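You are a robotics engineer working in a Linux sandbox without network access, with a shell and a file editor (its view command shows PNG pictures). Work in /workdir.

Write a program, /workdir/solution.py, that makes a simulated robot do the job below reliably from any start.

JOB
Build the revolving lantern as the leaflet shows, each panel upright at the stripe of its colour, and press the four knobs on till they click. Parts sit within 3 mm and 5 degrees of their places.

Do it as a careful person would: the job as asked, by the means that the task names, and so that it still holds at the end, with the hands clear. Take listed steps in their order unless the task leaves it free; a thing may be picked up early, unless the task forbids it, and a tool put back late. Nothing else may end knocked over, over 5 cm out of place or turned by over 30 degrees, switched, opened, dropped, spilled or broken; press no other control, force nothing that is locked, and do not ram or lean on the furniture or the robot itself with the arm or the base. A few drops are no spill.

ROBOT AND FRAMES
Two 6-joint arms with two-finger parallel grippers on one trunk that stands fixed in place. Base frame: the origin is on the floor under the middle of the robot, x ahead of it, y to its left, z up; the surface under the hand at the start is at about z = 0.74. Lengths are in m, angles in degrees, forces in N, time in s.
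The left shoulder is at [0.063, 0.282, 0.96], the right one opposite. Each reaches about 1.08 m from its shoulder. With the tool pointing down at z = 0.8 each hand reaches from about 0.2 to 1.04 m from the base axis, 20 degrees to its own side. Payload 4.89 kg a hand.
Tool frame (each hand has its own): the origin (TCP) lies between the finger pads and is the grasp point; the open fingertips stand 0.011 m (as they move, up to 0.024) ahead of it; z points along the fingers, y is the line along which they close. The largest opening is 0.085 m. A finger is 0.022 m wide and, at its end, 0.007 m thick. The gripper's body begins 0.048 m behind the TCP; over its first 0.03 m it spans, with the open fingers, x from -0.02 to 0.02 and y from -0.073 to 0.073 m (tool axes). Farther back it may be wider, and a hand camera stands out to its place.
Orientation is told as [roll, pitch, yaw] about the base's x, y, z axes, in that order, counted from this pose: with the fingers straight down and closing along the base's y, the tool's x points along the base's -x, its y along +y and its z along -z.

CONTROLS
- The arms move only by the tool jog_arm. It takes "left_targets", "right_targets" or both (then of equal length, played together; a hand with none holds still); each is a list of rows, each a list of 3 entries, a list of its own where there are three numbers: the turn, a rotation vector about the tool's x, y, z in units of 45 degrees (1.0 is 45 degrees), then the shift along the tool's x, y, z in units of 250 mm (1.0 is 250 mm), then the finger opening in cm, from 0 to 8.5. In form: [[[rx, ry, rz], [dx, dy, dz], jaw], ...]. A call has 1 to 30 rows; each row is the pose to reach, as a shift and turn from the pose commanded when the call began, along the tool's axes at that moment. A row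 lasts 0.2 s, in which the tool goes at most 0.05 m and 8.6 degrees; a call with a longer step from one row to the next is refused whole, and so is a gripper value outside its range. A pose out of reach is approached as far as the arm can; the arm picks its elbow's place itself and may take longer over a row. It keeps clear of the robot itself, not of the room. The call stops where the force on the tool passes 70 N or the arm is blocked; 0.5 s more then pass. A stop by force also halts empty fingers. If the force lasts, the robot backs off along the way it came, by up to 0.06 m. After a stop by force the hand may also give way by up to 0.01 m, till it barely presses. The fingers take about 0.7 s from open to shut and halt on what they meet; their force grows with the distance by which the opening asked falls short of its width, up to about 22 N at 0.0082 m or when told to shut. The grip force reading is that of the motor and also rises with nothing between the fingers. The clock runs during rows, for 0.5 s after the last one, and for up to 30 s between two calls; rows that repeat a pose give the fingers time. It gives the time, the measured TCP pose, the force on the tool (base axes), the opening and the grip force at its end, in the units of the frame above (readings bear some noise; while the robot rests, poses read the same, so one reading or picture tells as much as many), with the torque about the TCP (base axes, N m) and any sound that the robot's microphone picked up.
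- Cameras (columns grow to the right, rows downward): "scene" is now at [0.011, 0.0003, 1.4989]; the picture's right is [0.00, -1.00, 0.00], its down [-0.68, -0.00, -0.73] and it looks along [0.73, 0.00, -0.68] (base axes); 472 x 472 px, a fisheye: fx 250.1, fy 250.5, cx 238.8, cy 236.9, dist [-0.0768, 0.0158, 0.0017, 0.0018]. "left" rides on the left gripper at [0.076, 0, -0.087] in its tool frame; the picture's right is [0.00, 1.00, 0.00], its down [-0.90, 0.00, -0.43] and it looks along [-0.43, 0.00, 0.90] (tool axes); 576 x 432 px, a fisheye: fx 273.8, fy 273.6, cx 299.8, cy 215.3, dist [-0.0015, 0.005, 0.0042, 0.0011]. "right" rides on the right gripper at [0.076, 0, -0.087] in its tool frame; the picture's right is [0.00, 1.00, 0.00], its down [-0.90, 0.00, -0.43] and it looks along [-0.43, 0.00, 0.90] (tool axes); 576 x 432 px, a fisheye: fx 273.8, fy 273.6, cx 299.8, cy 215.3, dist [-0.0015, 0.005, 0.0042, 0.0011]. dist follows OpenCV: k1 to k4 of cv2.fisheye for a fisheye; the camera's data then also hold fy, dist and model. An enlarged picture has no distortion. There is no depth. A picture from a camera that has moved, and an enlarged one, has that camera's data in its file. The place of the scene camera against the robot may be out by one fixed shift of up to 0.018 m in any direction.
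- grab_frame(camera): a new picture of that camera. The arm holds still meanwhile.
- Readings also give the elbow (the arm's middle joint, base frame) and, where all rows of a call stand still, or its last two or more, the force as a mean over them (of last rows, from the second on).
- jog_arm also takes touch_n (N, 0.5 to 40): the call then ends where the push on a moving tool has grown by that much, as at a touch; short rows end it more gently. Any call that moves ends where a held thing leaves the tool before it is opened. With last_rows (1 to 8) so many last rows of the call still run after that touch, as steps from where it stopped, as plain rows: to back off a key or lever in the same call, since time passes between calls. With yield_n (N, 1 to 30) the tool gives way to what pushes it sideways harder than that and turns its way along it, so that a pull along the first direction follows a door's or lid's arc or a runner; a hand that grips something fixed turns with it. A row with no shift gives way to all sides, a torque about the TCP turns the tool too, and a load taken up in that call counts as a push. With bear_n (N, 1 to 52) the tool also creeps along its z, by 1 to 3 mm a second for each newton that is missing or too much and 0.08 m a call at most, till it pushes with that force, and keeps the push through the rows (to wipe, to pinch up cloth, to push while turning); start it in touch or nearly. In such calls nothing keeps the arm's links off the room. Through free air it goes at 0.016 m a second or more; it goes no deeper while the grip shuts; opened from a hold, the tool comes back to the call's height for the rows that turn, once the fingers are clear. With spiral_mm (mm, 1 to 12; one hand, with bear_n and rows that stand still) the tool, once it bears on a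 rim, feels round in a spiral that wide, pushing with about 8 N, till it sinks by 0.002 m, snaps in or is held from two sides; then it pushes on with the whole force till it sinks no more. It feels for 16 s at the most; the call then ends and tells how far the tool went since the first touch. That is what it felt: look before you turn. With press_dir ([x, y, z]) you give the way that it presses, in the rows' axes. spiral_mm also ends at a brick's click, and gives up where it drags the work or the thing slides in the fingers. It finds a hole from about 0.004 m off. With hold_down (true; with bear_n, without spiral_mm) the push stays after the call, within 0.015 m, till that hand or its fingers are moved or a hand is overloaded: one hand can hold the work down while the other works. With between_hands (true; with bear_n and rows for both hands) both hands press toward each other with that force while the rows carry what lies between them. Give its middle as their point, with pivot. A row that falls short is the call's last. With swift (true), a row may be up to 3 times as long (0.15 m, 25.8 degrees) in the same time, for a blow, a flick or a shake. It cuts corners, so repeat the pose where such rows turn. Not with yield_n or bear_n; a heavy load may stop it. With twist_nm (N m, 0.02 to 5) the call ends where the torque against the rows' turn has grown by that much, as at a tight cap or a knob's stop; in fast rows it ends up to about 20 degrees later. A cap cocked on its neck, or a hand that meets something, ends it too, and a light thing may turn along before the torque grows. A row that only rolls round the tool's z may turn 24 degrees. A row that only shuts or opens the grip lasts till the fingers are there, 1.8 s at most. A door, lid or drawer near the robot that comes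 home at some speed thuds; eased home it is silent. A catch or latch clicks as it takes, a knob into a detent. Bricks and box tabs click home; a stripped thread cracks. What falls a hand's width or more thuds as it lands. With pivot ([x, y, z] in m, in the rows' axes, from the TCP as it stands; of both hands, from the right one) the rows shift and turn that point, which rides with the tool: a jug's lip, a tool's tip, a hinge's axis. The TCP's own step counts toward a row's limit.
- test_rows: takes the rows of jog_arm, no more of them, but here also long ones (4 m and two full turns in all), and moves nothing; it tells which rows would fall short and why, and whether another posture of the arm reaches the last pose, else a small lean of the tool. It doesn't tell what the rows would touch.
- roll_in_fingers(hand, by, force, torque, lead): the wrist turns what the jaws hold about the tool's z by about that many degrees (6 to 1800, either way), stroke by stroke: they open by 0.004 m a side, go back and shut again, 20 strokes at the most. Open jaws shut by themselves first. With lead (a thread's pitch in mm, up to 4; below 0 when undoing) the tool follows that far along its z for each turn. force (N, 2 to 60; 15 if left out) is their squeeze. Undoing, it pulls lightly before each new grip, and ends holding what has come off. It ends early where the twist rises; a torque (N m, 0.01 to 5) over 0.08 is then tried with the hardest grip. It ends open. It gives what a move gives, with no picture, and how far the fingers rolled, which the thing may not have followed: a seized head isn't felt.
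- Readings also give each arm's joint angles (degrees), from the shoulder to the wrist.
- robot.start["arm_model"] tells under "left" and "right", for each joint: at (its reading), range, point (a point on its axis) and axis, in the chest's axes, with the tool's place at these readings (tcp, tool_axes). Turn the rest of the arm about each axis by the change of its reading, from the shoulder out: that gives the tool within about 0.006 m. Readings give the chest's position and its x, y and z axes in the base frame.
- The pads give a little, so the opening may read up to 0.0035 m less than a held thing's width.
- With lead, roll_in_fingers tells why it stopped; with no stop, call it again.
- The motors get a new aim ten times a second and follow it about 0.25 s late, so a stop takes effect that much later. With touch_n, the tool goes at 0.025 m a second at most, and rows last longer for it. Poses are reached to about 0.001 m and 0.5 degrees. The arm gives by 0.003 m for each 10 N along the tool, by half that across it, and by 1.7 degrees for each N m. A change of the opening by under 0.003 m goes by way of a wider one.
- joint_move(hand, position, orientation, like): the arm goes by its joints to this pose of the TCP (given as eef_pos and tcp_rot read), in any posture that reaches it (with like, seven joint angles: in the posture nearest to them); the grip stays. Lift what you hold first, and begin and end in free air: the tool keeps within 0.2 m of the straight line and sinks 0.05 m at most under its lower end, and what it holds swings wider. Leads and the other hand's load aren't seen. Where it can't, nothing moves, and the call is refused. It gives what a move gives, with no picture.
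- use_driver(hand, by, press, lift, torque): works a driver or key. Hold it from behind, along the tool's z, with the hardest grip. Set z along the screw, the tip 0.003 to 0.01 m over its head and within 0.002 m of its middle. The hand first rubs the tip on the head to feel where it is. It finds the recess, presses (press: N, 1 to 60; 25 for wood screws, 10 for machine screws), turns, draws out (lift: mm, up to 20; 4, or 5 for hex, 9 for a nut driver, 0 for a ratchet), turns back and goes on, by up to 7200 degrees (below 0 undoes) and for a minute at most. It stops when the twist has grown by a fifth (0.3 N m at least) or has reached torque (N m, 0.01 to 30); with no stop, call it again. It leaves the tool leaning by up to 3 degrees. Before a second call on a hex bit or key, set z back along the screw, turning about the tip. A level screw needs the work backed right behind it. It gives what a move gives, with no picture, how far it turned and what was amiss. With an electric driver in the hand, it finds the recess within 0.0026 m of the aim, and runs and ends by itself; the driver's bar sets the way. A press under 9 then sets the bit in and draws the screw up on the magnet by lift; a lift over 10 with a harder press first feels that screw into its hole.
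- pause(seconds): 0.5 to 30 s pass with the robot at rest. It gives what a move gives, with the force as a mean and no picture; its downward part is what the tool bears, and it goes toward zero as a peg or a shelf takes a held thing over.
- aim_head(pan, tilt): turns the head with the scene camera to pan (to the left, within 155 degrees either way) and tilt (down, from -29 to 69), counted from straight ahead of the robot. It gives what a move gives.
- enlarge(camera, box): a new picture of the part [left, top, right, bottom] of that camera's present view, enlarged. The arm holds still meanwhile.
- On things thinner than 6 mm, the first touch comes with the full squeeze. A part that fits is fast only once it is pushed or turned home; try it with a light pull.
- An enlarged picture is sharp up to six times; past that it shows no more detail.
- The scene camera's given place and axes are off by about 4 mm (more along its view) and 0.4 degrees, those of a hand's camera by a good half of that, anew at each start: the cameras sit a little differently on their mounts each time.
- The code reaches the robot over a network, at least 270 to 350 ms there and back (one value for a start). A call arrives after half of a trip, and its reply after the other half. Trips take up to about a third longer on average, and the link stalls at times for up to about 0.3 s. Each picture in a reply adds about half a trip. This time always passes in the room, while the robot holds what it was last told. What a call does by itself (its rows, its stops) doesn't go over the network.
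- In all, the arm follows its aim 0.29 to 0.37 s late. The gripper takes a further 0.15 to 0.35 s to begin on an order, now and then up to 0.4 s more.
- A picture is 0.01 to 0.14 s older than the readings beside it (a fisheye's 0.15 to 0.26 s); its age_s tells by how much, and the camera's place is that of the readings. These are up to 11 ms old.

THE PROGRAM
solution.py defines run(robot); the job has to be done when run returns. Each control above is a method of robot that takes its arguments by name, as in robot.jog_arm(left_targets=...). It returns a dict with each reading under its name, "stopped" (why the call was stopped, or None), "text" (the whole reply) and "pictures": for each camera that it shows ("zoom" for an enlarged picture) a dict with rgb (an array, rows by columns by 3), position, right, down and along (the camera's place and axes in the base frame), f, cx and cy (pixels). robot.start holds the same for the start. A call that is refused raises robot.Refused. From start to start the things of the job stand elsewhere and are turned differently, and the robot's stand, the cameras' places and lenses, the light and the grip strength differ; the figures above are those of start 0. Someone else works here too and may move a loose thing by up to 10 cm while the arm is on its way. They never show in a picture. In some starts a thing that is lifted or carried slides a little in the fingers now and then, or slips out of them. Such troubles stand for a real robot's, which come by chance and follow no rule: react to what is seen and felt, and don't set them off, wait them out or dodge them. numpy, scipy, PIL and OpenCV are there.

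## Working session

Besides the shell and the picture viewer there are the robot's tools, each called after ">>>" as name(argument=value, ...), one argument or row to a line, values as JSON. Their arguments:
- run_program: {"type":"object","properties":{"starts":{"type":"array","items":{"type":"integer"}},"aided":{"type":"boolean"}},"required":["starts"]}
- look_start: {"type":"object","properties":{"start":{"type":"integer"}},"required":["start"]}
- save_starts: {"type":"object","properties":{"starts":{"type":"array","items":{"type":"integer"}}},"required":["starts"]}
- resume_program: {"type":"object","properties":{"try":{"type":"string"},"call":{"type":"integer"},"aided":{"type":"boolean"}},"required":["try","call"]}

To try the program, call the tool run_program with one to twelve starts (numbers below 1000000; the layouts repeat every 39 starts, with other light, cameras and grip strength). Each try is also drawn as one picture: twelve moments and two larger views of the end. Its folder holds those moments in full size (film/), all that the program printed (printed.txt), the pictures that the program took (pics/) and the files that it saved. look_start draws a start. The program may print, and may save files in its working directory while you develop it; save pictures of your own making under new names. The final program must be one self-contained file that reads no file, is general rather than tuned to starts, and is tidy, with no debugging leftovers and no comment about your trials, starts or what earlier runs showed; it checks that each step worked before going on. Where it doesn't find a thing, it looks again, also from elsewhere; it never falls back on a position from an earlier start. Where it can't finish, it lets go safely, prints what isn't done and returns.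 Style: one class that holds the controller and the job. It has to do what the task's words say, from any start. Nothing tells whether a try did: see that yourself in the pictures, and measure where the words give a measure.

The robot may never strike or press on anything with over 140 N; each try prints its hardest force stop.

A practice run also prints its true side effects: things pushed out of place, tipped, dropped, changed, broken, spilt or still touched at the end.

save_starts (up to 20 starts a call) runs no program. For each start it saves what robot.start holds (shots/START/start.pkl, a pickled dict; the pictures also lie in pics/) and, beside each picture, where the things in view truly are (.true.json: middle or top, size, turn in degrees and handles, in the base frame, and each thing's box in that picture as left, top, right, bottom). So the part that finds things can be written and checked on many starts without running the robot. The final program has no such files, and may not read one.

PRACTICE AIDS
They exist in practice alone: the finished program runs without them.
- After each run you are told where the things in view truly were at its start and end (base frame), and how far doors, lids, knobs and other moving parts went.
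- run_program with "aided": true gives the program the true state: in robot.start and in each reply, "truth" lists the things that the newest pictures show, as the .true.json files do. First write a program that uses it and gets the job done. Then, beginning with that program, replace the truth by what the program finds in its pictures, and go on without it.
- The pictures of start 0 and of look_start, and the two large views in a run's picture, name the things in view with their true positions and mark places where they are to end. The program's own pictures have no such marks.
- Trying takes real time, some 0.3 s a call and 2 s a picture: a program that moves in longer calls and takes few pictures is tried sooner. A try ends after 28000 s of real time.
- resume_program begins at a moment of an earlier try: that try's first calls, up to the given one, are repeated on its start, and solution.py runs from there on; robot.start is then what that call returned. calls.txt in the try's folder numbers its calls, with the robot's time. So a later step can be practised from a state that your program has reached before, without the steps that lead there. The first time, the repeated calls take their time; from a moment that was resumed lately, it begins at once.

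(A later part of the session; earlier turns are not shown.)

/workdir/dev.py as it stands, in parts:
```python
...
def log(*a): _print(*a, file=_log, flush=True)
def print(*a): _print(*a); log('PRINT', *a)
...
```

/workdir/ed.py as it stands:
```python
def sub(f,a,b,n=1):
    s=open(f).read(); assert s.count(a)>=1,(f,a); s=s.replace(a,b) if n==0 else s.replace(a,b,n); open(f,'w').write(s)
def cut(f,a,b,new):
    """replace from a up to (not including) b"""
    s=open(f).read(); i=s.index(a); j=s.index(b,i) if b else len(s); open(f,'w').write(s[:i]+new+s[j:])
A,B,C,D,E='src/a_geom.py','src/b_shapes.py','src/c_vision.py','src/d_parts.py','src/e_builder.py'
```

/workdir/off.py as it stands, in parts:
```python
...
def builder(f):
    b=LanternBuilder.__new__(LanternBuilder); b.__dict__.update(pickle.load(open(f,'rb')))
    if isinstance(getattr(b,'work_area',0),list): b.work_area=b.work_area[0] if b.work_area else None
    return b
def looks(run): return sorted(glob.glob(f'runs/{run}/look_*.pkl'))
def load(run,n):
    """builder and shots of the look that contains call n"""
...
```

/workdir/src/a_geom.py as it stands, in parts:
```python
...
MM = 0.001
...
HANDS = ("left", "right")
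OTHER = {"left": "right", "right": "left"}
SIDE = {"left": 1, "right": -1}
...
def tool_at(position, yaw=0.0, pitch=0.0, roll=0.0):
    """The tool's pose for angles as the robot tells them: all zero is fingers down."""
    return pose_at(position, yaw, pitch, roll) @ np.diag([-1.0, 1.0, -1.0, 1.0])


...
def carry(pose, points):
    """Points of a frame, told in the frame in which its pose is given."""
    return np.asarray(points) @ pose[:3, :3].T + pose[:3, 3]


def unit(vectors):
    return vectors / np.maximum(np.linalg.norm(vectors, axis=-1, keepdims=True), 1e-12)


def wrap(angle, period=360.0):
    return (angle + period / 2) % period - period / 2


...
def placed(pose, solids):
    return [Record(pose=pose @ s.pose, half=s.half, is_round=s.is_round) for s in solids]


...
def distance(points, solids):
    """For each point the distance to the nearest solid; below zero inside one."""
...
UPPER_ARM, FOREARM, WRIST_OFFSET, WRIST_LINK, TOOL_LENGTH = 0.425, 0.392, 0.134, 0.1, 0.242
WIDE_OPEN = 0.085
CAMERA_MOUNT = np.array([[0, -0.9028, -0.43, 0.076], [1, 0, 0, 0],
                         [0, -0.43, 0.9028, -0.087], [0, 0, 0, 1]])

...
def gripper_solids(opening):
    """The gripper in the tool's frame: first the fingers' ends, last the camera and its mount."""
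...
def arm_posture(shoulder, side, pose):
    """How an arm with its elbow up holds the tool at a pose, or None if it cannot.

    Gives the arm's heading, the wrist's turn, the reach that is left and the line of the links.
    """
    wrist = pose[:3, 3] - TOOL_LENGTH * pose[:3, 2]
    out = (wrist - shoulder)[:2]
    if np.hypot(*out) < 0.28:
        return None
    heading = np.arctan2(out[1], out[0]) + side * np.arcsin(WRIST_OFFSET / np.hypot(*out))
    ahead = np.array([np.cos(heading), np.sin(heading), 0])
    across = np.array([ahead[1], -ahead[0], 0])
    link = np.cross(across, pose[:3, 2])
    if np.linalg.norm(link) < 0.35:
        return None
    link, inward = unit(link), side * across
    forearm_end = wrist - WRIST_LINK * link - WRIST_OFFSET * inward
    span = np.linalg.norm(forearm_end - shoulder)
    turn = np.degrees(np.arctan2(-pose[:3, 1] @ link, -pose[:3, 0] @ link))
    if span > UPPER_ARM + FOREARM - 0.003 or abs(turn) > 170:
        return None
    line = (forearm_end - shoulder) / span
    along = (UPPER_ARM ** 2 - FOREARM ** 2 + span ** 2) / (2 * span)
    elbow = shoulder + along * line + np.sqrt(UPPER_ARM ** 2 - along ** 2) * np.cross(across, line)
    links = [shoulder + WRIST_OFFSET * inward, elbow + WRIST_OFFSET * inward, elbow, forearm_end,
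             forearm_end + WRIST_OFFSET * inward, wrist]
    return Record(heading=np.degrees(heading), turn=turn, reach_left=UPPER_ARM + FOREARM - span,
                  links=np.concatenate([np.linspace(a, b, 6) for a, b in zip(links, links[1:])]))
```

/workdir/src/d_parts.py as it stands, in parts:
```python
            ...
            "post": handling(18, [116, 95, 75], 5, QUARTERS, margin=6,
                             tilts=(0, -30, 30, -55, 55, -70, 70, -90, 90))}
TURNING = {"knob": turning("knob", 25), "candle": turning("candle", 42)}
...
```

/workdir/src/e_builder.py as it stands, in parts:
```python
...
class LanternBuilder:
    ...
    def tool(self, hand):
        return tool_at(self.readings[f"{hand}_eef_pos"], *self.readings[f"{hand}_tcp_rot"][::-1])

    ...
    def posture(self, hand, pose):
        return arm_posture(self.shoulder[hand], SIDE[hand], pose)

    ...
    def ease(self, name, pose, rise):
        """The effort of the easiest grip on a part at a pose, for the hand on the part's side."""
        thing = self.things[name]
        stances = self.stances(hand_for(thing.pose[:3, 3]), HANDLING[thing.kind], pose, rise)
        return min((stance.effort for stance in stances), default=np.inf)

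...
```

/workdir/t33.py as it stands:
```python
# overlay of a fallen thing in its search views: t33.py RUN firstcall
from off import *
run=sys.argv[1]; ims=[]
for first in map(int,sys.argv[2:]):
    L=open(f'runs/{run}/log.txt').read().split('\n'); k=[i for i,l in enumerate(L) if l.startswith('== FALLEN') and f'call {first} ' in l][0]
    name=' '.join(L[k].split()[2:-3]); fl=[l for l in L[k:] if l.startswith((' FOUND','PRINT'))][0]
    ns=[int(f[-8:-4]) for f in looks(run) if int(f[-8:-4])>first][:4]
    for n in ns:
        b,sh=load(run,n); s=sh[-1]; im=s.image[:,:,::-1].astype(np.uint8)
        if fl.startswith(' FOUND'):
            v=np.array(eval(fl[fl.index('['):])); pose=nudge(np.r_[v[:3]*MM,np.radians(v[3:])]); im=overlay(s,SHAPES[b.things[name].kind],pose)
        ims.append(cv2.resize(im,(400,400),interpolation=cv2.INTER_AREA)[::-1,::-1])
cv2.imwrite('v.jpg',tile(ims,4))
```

View /workdir/runs/041_start5/film.png

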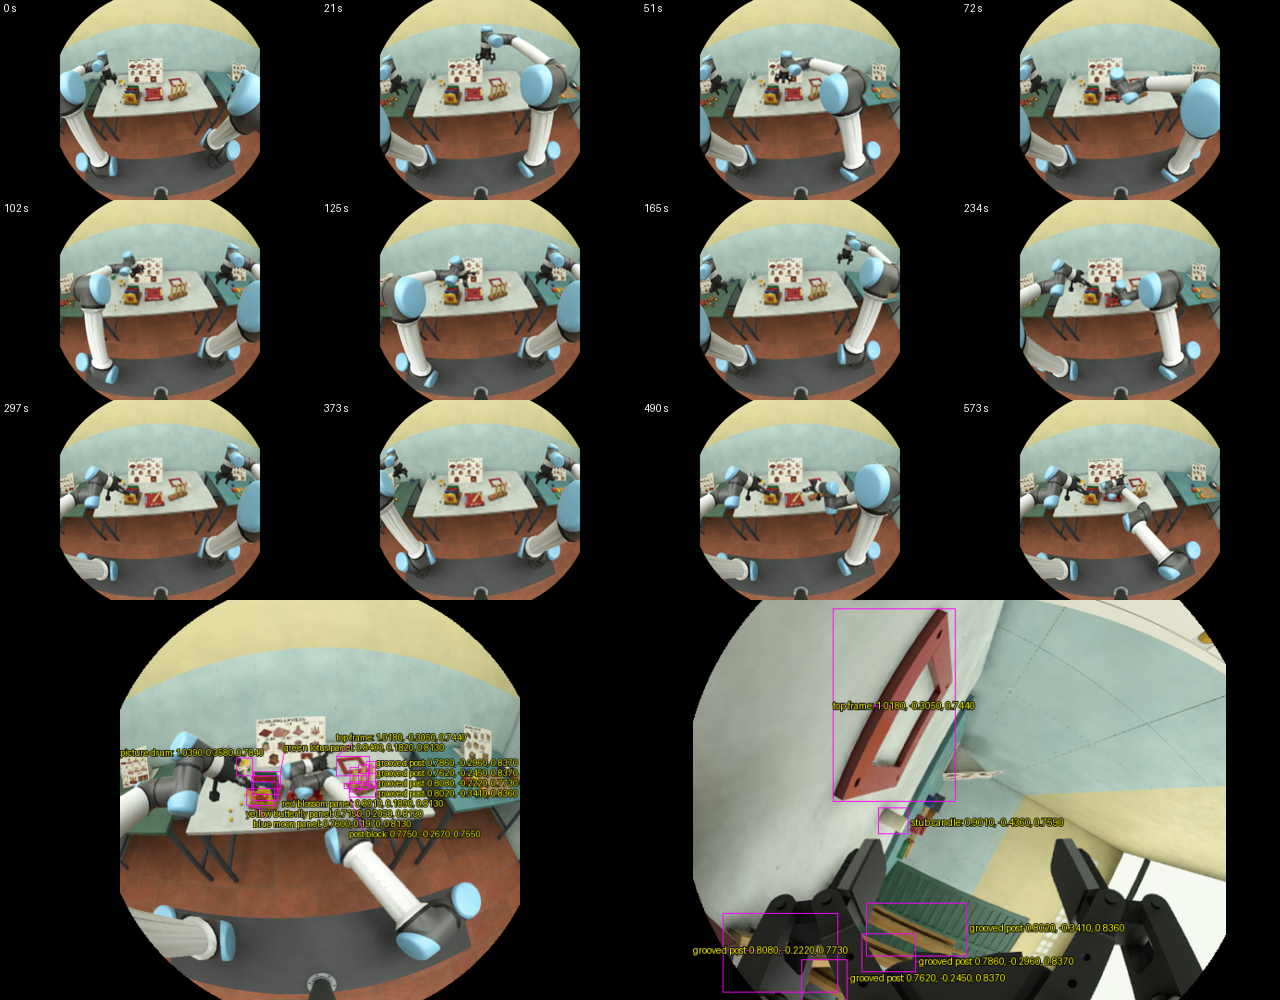

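```bash
cd /workdir; awk '/j176 /{p=1} p' runs/041_start5/log.txt | grep -v "^  fit" | sed -e 's/array//g; s/T\[[^]]*\]//' | cut -c1-260 | head -22; cat > t36.py <<'EOF'
from off import *
for f in looks('041_start5')[-3:]+sorted(glob.glob('runs/041_start5/end_*')):
    b=builder(f); a=b.posture('right',b.tool('right')); print(f[-8:],b.readings['right_joint angles'],b.readings['right_elbow'],a and (round(a.heading),round(a.turn),a.links[12]))
EOF
python t36.py
```

```text
   j176 t542.5 r n9 {'touch_n': 3} p[0.8108, -0.1477, 0.8857] r[-0.2, -67.4, -44.9] F[-0.5, 0.2, -0.3]  g0.0182  
  inhand [-0.37, -0.14, -0.03, 0.05, 0.02, 0.02]
   j180 t548.9 r n3  p[0.8107, -0.1477, 0.8817] r[-0.2, -67.4, -44.9] F[0.7, 0.3, 0.4]  g0.0182  
   j181 t551.2 r n9 {'touch_n': 2.5} p[0.8107, -0.1475, 0.8774] r[-0.1, -67.5, -45.0] F[0.2, -0.3, 0.8]  g0.0182  STOP stopped in row 7 (right hand): the force on the tool changed by as much as was asked; the commanded pose now l
   j182 t552.8 r n5 {'touch_n': 3} p[0.8107, -0.1475, 0.8774] r[-0.1, -67.5, -45.0] F[-0.7, -0.7, 0.2]  g0.0182  STOP stopped in row 3 (right hand): the force on the tool changed by as much as was asked; the commanded pose now l
   j183 t554.3 r n1  p[0.8106, -0.1475, 0.8774] r[-0.1, -67.5, -45.0] F[0.1, -0.4, -0.1]  g0.026  
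   j184 t557.1 r n9 {'touch_n': 8} p[0.7883, -0.1248, 0.8911] r[-0.2, -67.5, -44.9] F[-0.1, -0.4, 0.4]  g0.026  
   j185 t558.8 r n4  p[0.7616, -0.0987, 0.9065] r[-0.1, -67.5, -45.0] F[-0.5, 0.7, -0.5]  g0.026  
   j186 t560.5 r n1  p[0.8112, -0.1119, 0.9133] r[4.0, -63.4, -53.3] F[6.8, 2.1, -5.0]  g0.0734 {'stops so far': '1, the hardest at 311 N'} STOP stopped in row 1 (right hand): the force on the tool passed its limit at 311 N (the readings are from after th
   NOTE ['stops so far: 1, the hardest at 311 N']
== FALLEN post 3 call 186 t560.5
  route left 1 legs 0.1s
   j187 t564.2 l n16  p[0.5305, 0.1784, 1.0701] r[0.1, -34.0, -41.4] F[0.2, -0.9, -0.3]  g0.0852 {'the right forearm leant on something, up to 23 N': '', 'stops so far': '2, the hardest at 311 N'} STOP stopped in row 3 (right hand): the force on the tool passe
   NOTE ['the right forearm leant on something, up to 23 N', 'stops so far: 2, the hardest at 311 N']
PRINT Setback: the left arm was stopped: stopped in row 3 (right hand): the force on the tool passed its limit at 102 N (the readings are from after the stop); the commanded pose is now the measured one.
  route right 2 legs 0.1s
   j188 t565.3 r n5  p[0.8909, -0.1247, 0.8134] r[19.6, -63.2, -75.1] F[16.9, -5.7, -18.1]  g0.0647 {'stops so far': '3, the hardest at 311 N'} STOP stopped in row 1 (right hand): the force on the tool passed its limit at 114 N (the readings are from after th
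   NOTE ['stops so far: 3, the hardest at 311 N']
PRINT Setback: the right arm was stopped: stopped in row 1 (right hand): the force on the tool passed its limit at 114 N (the readings are from after the stop); the commanded pose is now the measured one.
  route right 2 legs 0.3s
   j189 t568.3 r n9  p[0.9257, -0.132, 0.816] r[41.0, -59.1, -98.4] F[50.2, -15.3, 14.7]  g0.0756 {'the right forearm leant on something, up to 5 N': '', 'stops so far': '4, the hardest at 311 N'} STOP stopped in row 3 (right hand): the force on the tool passe
   NOTE ['the right forearm leant on something, up to 5 N', 'stops so far: 4, the hardest at 311 N']
0162.pkl [28.1, 39.1, 0.0, 84.2, 135.4, 105.6, -122.3] [0.2924, -0.2875, 1.2882] (28, 122, array([ 0.2967, -0.2939,  1.2895]))
0174.pkl [25.7, 56.2, 0.0, 75.6, 173.8, 152.5, 44.6] [0.3742, -0.2576, 1.1949] (26, -45, array([ 0.3781, -0.2668,  1.1963]))
0179.pkl [25.5, 57.7, 0.0, 76.0, 172.3, 150.6, 47.4] [0.3812, -0.2582, 1.1854] (25, -47, array([ 0.3842, -0.2658,  1.1871]))
0191.pkl [22.1, 99.5, 0.0, -0.1, 124.9, 172.2, 129.0] [0.4457, -0.2553, 0.8876] None
```

```bash
cd /workdir; cat > t37.py <<'EOF'
from off import *
s=pickle.load(open('shots/3/start.pkl','rb')); print({k:v for k,v in s['arm_model']['right'].items() if k in('range','at','axis')})
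J=[];E=[];T=[]
for run in ['034_start13','034_start17','034_start40','034_start54','037_start20','035_start3','035_start8','040_start3','041_start3','041_start8','041_start11','041_start5']:
    for f in looks(run):
        b=builder(f)
        for h in HANDS:
            t=b.tool(h); a=b.posture(h,t)
            if a is None: print('none',f,h,b.readings[h+'_joint angles']); continue
            q=np.array(b.readings[h+'_joint angles']); fore=unit(a.links[17]-a.links[12]); link=unit(a.links[29]-a.links[24])
            hd=np.radians(a.heading); across=np.array([np.sin(hd),-np.cos(hd),0])
            ang=np.degrees(np.arctan2(np.cross(fore,link)@across,fore@link))
            J.append(q); E.append(wrap(q[4]-ang)); T.append(run)
J=np.array(J);E=np.array(E);T=np.array(T); print(np.percentile(E,[0,5,50,95,100]))
for r in sorted(set(T)): print(r,J[T==r].min(0),J[T==r].max(0))
EOF
python t37.py 2>&1 | grep -v Warn
```

```text
{'at': [8.63, 5.52, 0.0, 94.03, 99.55, 90.0, 8.63], 'range': [[-170.0, 170.0], [-95.0, 112.0], [0.0, 0.0], [2.0, 164.0], [-66.0, 273.0], [-170.0, 170.0], [-175.0, 175.0]], 'axis': [[0.0, 0.0, 1.0], [-0.1501, 0.9887, 0.0], [0.0, 0.0, 0.0], [-0.1501, 0.9887, 0.0], [0.1501, -0.9887, 0.0], [-0.9887, -0.1501, 0.0], [0.0, 0.0001, -1.0]]}
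[89.7755 89.8954 89.9919 90.0901 90.1918]
034_start13 [ -27.9  -10.1    0.    17.1   73.4   64.9 -132.4] [ 30.1  65.9   0.  123.2 163.9 100.9 105.4]
034_start17 [ -29.2  -10.2    0.    17.1   72.3   64.9 -133.8] [ 35.1  61.5   0.  123.3 163.5 105.1 131.9]
034_start40 [ -27.9  -12.4    0.    19.7   79.1   65.7 -133.6] [ 31.5  59.1   0.  124.7 165.1 101.  107.2]
034_start54 [ -28.2  -18.3    0.    25.9   78.8   62.2 -134. ] [ 33.9  61.9   0.  128.2 169.2 100.7 104.9]
035_start3 [ -47.5   -9.2    0.    30.1   81.7   42.9 -151.8] [ 32.6  63.6   0.  123.4 189.8 117.8 154.7]
035_start8 [ -46.3   -9.1    0.    30.2   68.7   50.3 -134.4] [ 34.3  61.2   0.  135.3 203.4 132.7 105.3]
037_start20 [ -28.7   -9.1    0.    20.4   80.7   65.  -133.8] [ 31.9  61.7   0.  119.3 162.  101.7 104.4]
040_start3 [ -28.9  -11.2    0.    27.9   88.9   53.  -132.9] [ 33.6  58.5   0.  124.  208.5 116.9 135.7]
041_start11 [ -29.1   -9.9    0.    21.4   71.    37.6 -139.5] [ 50.9  64.1   0.  136.1 211.4 138.9 108.8]
041_start3 [ -29.5  -11.2    0.    28.3   20.4   29.3 -162.6] [ 32.6  69.9   0.  152.  222.4 117.8 136.2]
041_start5 [ -28.8  -10.     0.    41.9   89.5   52.9 -133.5] [ 31.4  57.7   0.  126.  206.2 152.5 104.7]
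041_start8 [ -38.7  -13.8    0.    30.4   55.8   50.5 -140.9] [ 35.1  59.1   0.  154.3 223.8 133.7 119.9]
```

```bash
cd /workdir; cat > t38.py <<'EOF'
from off import *
import re,warnings; warnings.simplefilter('ignore')
b=builder(looks('041_start5')[-1])
def info(b,h,t,o,gap):
    a=b.posture(h,t)
    if a is None: return None
    fore=np.linspace(a.links[12],a.links[17],30)
    own=distance(fore,placed(t,gripper_solids(WIDE_OPEN))).min()
    ao=b.posture(OTHER[h],o); L=lambda a:np.concatenate([np.linspace(a.links[6*k],a.links[6*k+5],16) for k in range(5)])
    oth=min(distance(L(a),placed(o,gripper_solids(WIDE_OPEN))).min(),distance(L(ao),placed(t,gripper_solids(WIDE_OPEN))).min()) if ao else 1
    hd=np.radians(a.heading); w2=np.degrees(np.arccos(-SIDE[h]*np.array([np.sin(hd),-np.cos(hd),0])@t[:3,2]))
    return own,oth,w2
for run in ['041_start5','034_start13','034_start17','034_start54','037_start20','035_start3','035_start8','040_start3','041_start3','041_start8','041_start11']:
    b=builder(looks(run)[0]); cur={h:b.tool(h) for h in HANDS}; R=[]
    for l in open(f'runs/{run}/log.txt'):
        m=re.match(r'   j(\d+) t\S+ (\w) n.* p(\[.*?\]) r(\[.*?\]) F.* g([\d.]+)',l)
        if not m: continue
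        h='left' if m[2]=='l' else 'right'; cur[h]=tool_at(eval(m[3]),*eval(m[4])[::-1]); i=info(b,h,cur[h],cur[OTHER[h]],float(m[5]))
        if run=='041_start5' and 170<int(m[1])<187: print(m[1],i and np.round(i,3))
        if i and not (run=='041_start5' and int(m[1])>185): R.append(i)
    R=np.array(R); print(run,R.min(0),R[:,2].max().round())
EOF
python t38.py
```

```text
171 [ 0.048  0.193 27.45 ]
175 [ 0.052  0.192 29.473]
176 [ 0.052  0.206 29.467]
180 [ 0.052  0.208 29.464]
181 [ 0.052  0.21  29.38 ]
182 [ 0.052  0.21  29.38 ]
183 [ 0.052  0.21  29.378]
184 [ 0.051  0.175 27.919]
185 [ 0.049  0.135 26.365]
186 [ 0.053  0.167 29.523]
041_start5 [ 0.0484  0.1353 26.3648] 127.0
034_start13 [ 0.1186  0.1395 78.9608] 115.0
034_start17 [ 0.1185  0.1112 74.9123] 115.0
034_start54 [ 0.117   0.1308 79.2889] 118.0
037_start20 [ 0.1183  0.1106 78.2401] 115.0
035_start3 [ 0.1086  0.2666 62.1455] 137.0
035_start8 [ 0.0529  0.1165 47.2318] 130.0
040_start3 [ 0.1042  0.1709 63.0672] 127.0
041_start3 [ 0.0725  0.1822 58.8506] 151.0
041_start8 [ 0.0513  0.1225 46.2366] 130.0
041_start11 [ 0.0727  0.1894 41.0519] 143.0
```

```bash
cd /workdir; cat > p7.py <<'EOF'
from ed import *
sub(A,'''    if np.linalg.norm(link) < 0.35:''','''    if np.linalg.norm(link) < 0.57:''')
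sub(A,'''    if span > UPPER_ARM + FOREARM - 0.003 or abs(turn) > 170:''','''    if not 0.28 < span < UPPER_ARM + FOREARM - 0.003 or abs(turn) > 170:''')
sub(A,'''    links = [shoulder + WRIST''','''    if cdist(carry(pose, GRIPPER_CORNERS), np.linspace(elbow, forearm_end, 20)).min() < 0.085:
        return None
    links = [shoulder + WRIST''')
sub(A,'''    """How an arm with its elbow up holds the tool at a pose, or None if it cannot.
''','''    """How an arm with its elbow up holds the tool at a pose; None if it cannot do so with ease.
''')
sub(A,'''WIDE_OPEN = 0.085
''','''WIDE_OPEN = 0.085
GRIPPER_CORNERS = np.array([(100, 0, -97), (-55, 0, -100), (0, 86, -70), (0, -86, -70)]) * MM
''')
sub(D,"-70, 70, -90, 90))}","-70, 70, -82, 82))}")
EOF
python p7.py; cat > lp.sh <<'EOF'
for r in "$@"; do echo "## $r"; grep -E "^== [SF]|PRINT|^ plan|FOUND|VERIFY|heard" runs/$r/log.txt | grep -v "^== STANDUP\|PRINT lay\|plan \['post ., " | sed -e 's/array//g; s/, np.float64(0.0))//; s/^   j\([0-9]*\) .*heard.: /  j\1 /; s/\[ */[/g; s/  */ /g; s/, (\[[^]]*\]), -\?[0-9]* [0-9.]*s$//; s/plan \[[^]]*\] (/plan /' | cut -c1-110 | tail -n +2 | tr '\n' ';' | sed 's/; *PRINT DROP/\nDROP/g; s/PRINT Setback://g'; echo; done
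EOF
sh lp.sh 041_start3 041_start8 041_start11
```

```text
## 041_start3
 plan 'post 3', 'left', ([180., 0., 0.])
DROPPING post 3 [784.55, 67.81, 880.07, 4.32, 1.68, -144.04]; j99 'thud'} ; NOTE ['heard: thud']; plan 'post 3', 'left', ([180., 0., 0.]); post 3 is not where it was.;== FALLEN post 3 call 141 t420.8; FOUND post 3 None [812.17, 97.99, 778.21, -25.08, -88.04, -29.93]; plan 'post 3', 'left', ([0., 55., 0.]);== FALLEN post 3 call 181 t561.1; FOUND post 3 None [696.04, 239.48, 740.13, -0.11, -0.05, 44.91]; plan 'post 3', 'left', ([-90., 0., 0.]); VERIFY post 3 True [0.19, -0.05, 0.03, 0.09, -0.0, 0.13]; plan 'post 0', 'right', ([0., -10., 0.])
DROPPING post 0 [803.52, -100.26, 878.01, 0.68, 4.49, 18.78]; j248 'thud'} ; NOTE ['heard: thud']; plan 'post 0', 'right', ([0., -10., 0.]); post 0 is not where it was.;== FALLEN post 0 call 297 t883.2; FOUND post 0 None [823.48, -78.73, 748.14, 10.69, 89.2, 0.16]; plan 'post 0', 'right', ([0., 90., -180.]); there is no clear way for the right hand.; there is no clear way for the right hand.; there is no clear way for the right hand.; there is no clear way for the right hand.;PRINT the step 'mount' failed again and again;
## 041_start8
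 plan 'post 3', 'left', ([180., 10., 0.])
DROPPING post 3 [801.2, -66.67, 874.77, 4.65, -6.01, -108.54]; j99 'thud'} ; NOTE ['heard: thud']; plan 'post 3', 'left', ([180., 10., 0.]); post 3 is not where it was.;== FALLEN post 3 call 142 t409.7; FOUND post 3 None [754.89, -67.98, 748.92, 82.38, -42.33, -42.12]; plan 'post 3', 'right', ([90., 55., -0.]);== FALLEN post 3 call 189 t559.2; FOUND post 3 None [648.18, -111.2, 750.45, 52.89, 92.23, -86.75]; no hand can set post 3 upright.;== FALLEN post 3 call 232 t688.9; FOUND post 3 None [648.54, -109.6, 748.59, 89.85, 0.68, 0.7]; plan 'post 3', 'right', ([90., 55., -0.]);== FALLEN post 3 call 286 t845.6; FOUND post 3 None [644.45, -98.23, 740.17, 0.0, -0.22, -0.12]; plan 'post 3', 'left', ([-90., 0., 0.]); VERIFY post 3 True [-0.28, 0.14, 0.58, -0.17, 0.14, -0.34]; plan 'post 0', 'right', ([0., -10., 0.])
DROPPING post 0 [770.26, -219.8, 874.99, 4.42, -4.94, -54.77]; j358 'thud'} ; NOTE ['heard: thud']; plan 'post 0', 'right', ([0., -10., 0.]); post 0 is not where it was.;== FALLEN post 0 call 401 t1187.2; FOUND post 0 None [715.45, -403.27, 748.81, -52.98, -78.11, -53.58]; plan 'post 0', 'right', ([0., 55., 0.]);== FALLEN post 0 call 449 t1342.4; FOUND post 0 None [704.24, -400.95, 740.14, -0.05, -0.13, 47.73]; plan 'post 0', 'right', ([-90., -10., 0.]); j483 'thud'} STOP stopped in row 10 (right hand): the held thing left the tool; the commanded pose is now the; NOTE ['heard: thud']; post 0 slipped out of the fingers.; plan 'post 0', 'right', ([0., -10., 0.]); post 0 is not where it was.;== FALLEN post 0 call 531 t1581.8; FOUND post 0 None [694.22, -349.75, 754.3, -98.3, -61.28, 119.66]; plan 'post 0', 'right', ([0., -70., 0.]); post 0 is not where it was.;== FALLEN post 0 call 571 t1739.8; FOUND post 0 None [694.03, -352.12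, 758.02, -91.96, -74.78, 107.92]; no hand can set post 0 upright.;PRINT the step 'mount' failed again and again;
## 041_start11
 plan 'post 3', 'right', ([180., -18., 0.])
DROPPING post 3 [779.58, -85.11, 875.72, -8.33, -1.32, -101.07]; j99 'thud'} ; NOTE ['heard: thud']; plan 'post 3', 'right', ([180., -18., 0.]); post 3 is not where it was.;== FALLEN post 3 call 142 t412.1; FOUND post 3 None [791.58, -86.32, 778.91, -92.47, 8.72, -21.75]; no hand can set post 3 upright.;== FALLEN post 3 call 177 t543.2; FOUND post 3 None [790.79, -86.18, 778.64, -83.15, -59.8, -83.29]; plan 'post 3', 'left', ([180., -55., 0.]);== FALLEN post 3 call 223 t679.5; FOUND post 3 None [814.85, -128.92, 739.92, -0.05, -0.02, 90.41]; plan 'post 3', 'right', ([180., -18., 0.]); VERIFY post 3 True [-0.73, 0.46, 0.27, 0.13, 0.17, -0.99]; plan 'post 0', 'right', ([0., -10., 0.])
DROPPING post 0 [822.45, -164.03, 877.12, -4.06, -6.06, 19.84]; j284 'thud'} ; NOTE ['heard: thud']; plan 'post 0', 'right', ([0., -10., 0.]); post 0 is not where it was.;== FALLEN post 0 call 327 t970.7; FOUND post 0 None [819.1, -154.57, 778.34, 7.18, -89.68, 7.2]; plan 'post 0', 'left', ([180., -30., 0.]);== FALLEN post 0 call 372 t1111.8; FOUND post 0 None [816.15, -148.21, 739.68, -0.06, -0.09, 90.22]; plan 'post 0', 'right', ([-90., -10., 0.]); VERIFY post 0 True [0.13, -0.28, 0.31, -0.11, 0.1, -0.17]; plan 'post 2', 'right', ([180., 0., 0.])
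DROPPING post 2 [727.92, -66.9, 876.77, -6.35, 1.09, -75.26]; j432 'thud'} ; NOTE ['heard: thud']; plan 'post 2', 'right', ([180., 0., 0.]); post 2 is not where it was.;== FALLEN post 2 call 475 t1399.7; FOUND post 2 None [731.54, -50.26, 780.48, -72.28, -61.36, -54.68]; no hand can set post 2 upright.;== FALLEN post 2 call 515 t1539.8; FOUND post 2 None [731.61, -50.34, 780.45, -72.31, -61.6, -54.82]; no hand can set post 2 upright.;== FALLEN post 2 call 549 t1664.2; FOUND post 2 None [731.67, -50.51, 780.14, -71.56, -63.01, -56.37]; no hand can set post 2 upright.;== FALLEN post 2 call 589 t1798.4; FOUND post 2 None [731.41, -50.49, 780.4, -71.71, -62.92, -56.31]; plan 'post 2', 'left', ([180., -70., 0.]); something is in the way of post 2.;PRINT the step 'mount' failed again and again;
```

```bash
cd /workdir; python t33.py 041_start8 189 531 571; cp v.jpg v1.jpg; python t33.py 041_start11 142 475; python -c "
import cv2,numpy as np; cv2.imwrite('v.jpg',cv2.resize(np.vstack([cv2.imread('v1.jpg'),cv2.imread('v.jpg')]),None,fx=.85,fy=.85,interpolation=cv2.INTER_AREA))"; awk '/FALLEN post 3 call 142/{p=1} /FALLEN post 3 call 189/{p=0} p' runs/041_start8/log.txt | grep -v "NOTE\|route\|fit.* m0.[0-5]" | tail -17 | sed -e 's/array//g; s/T\[[^]]*\]//' | cut -c1-150
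```

```text
  inhand [-3.35, 0.48, -0.02, 0.7, 2.9, 0.65]
   j172 t525.0 r n3  p[0.6464, -0.0869, 0.9238] r[1.6, 52.2, 90.8] F[-0.6, -0.4, -0.1]  g0.018  
   j173 t527.8 r n9 {'touch_n': 3} p[0.6466, -0.0868, 0.8876] r[1.6, 52.2, 90.9] F[0.2, -0.2, 0.3]  g0.018  
  fit post 3 @175 m0.80 d[4.5, -0.16, 2.77, -0.22, -3.15, -0.28] at[ 0.6452 -0.0977  0.7476] 0.6s
  inhand [4.5, -0.16, 2.77, -0.22, -3.15, -0.28]
   j177 t536.3 r n9 {'touch_n': 15} p[0.6466, -0.0861, 0.9224] r[1.6, 52.2, 90.9] F[-0.5, 0.2, -0.3]  g0.018  
   j178 t537.9 r n3  p[0.6468, -0.0817, 0.9217] r[1.2, 55.3, 90.6] F[1.2, -0.5, -0.5]  g0.018  
   j179 t540.7 r n9 {'touch_n': 3} p[0.6467, -0.0819, 0.8852] r[1.2, 55.2, 90.6] F[0.0, -0.6, -0.2]  g0.018  
  fit post 3 @181 m0.84 d[0.1, -0.16, -0.31, -0.16, -0.06, 0.05] at[ 0.646  -0.0998  0.7462] 0.8s
  inhand [0.1, -0.16, -0.31, -0.16, -0.06, 0.05]
   j183 t547.9 r n3  p[0.6468, -0.0818, 0.8815] r[1.2, 55.2, 90.6] F[-1.0, 0.2, -0.8]  g0.018  
   j184 t549.5 r n8 {'touch_n': 2.5} p[0.6464, -0.0816, 0.8798] r[1.2, 55.3, 90.6] F[-0.4, 0.9, -0.3]  g0.018  STOP stopped in row 4 (right hand): the
   j185 t551.1 r n7 {'touch_n': 3} p[0.6464, -0.0815, 0.8798] r[1.2, 55.3, 90.6] F[-0.3, 0.3, 0.0]  g0.018  STOP stopped in row 4 (right hand): the fo
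   j186 t552.6 r n1  p[0.6463, -0.0815, 0.8799] r[1.2, 55.3, 91.1] F[0.4, -0.5, -0.3]  g0.0264  
   j187 t555.5 r n9 {'touch_n': 8} p[0.647, -0.0526, 0.8995] r[1.2, 55.3, 91.1] F[-0.1, 0.9, 0.7]  g0.0264  
   j188 t557.3 r n4  p[0.6472, -0.02, 0.9221] r[1.2, 55.3, 91.1] F[-0.3, 0.1, 0.1]  g0.0264  
   j189 t559.2 r n1  p[0.6473, -0.0201, 0.9221] r[1.2, 55.3, 91.1] F[0.7, 1.2, 0.9]  g0.0851  
```

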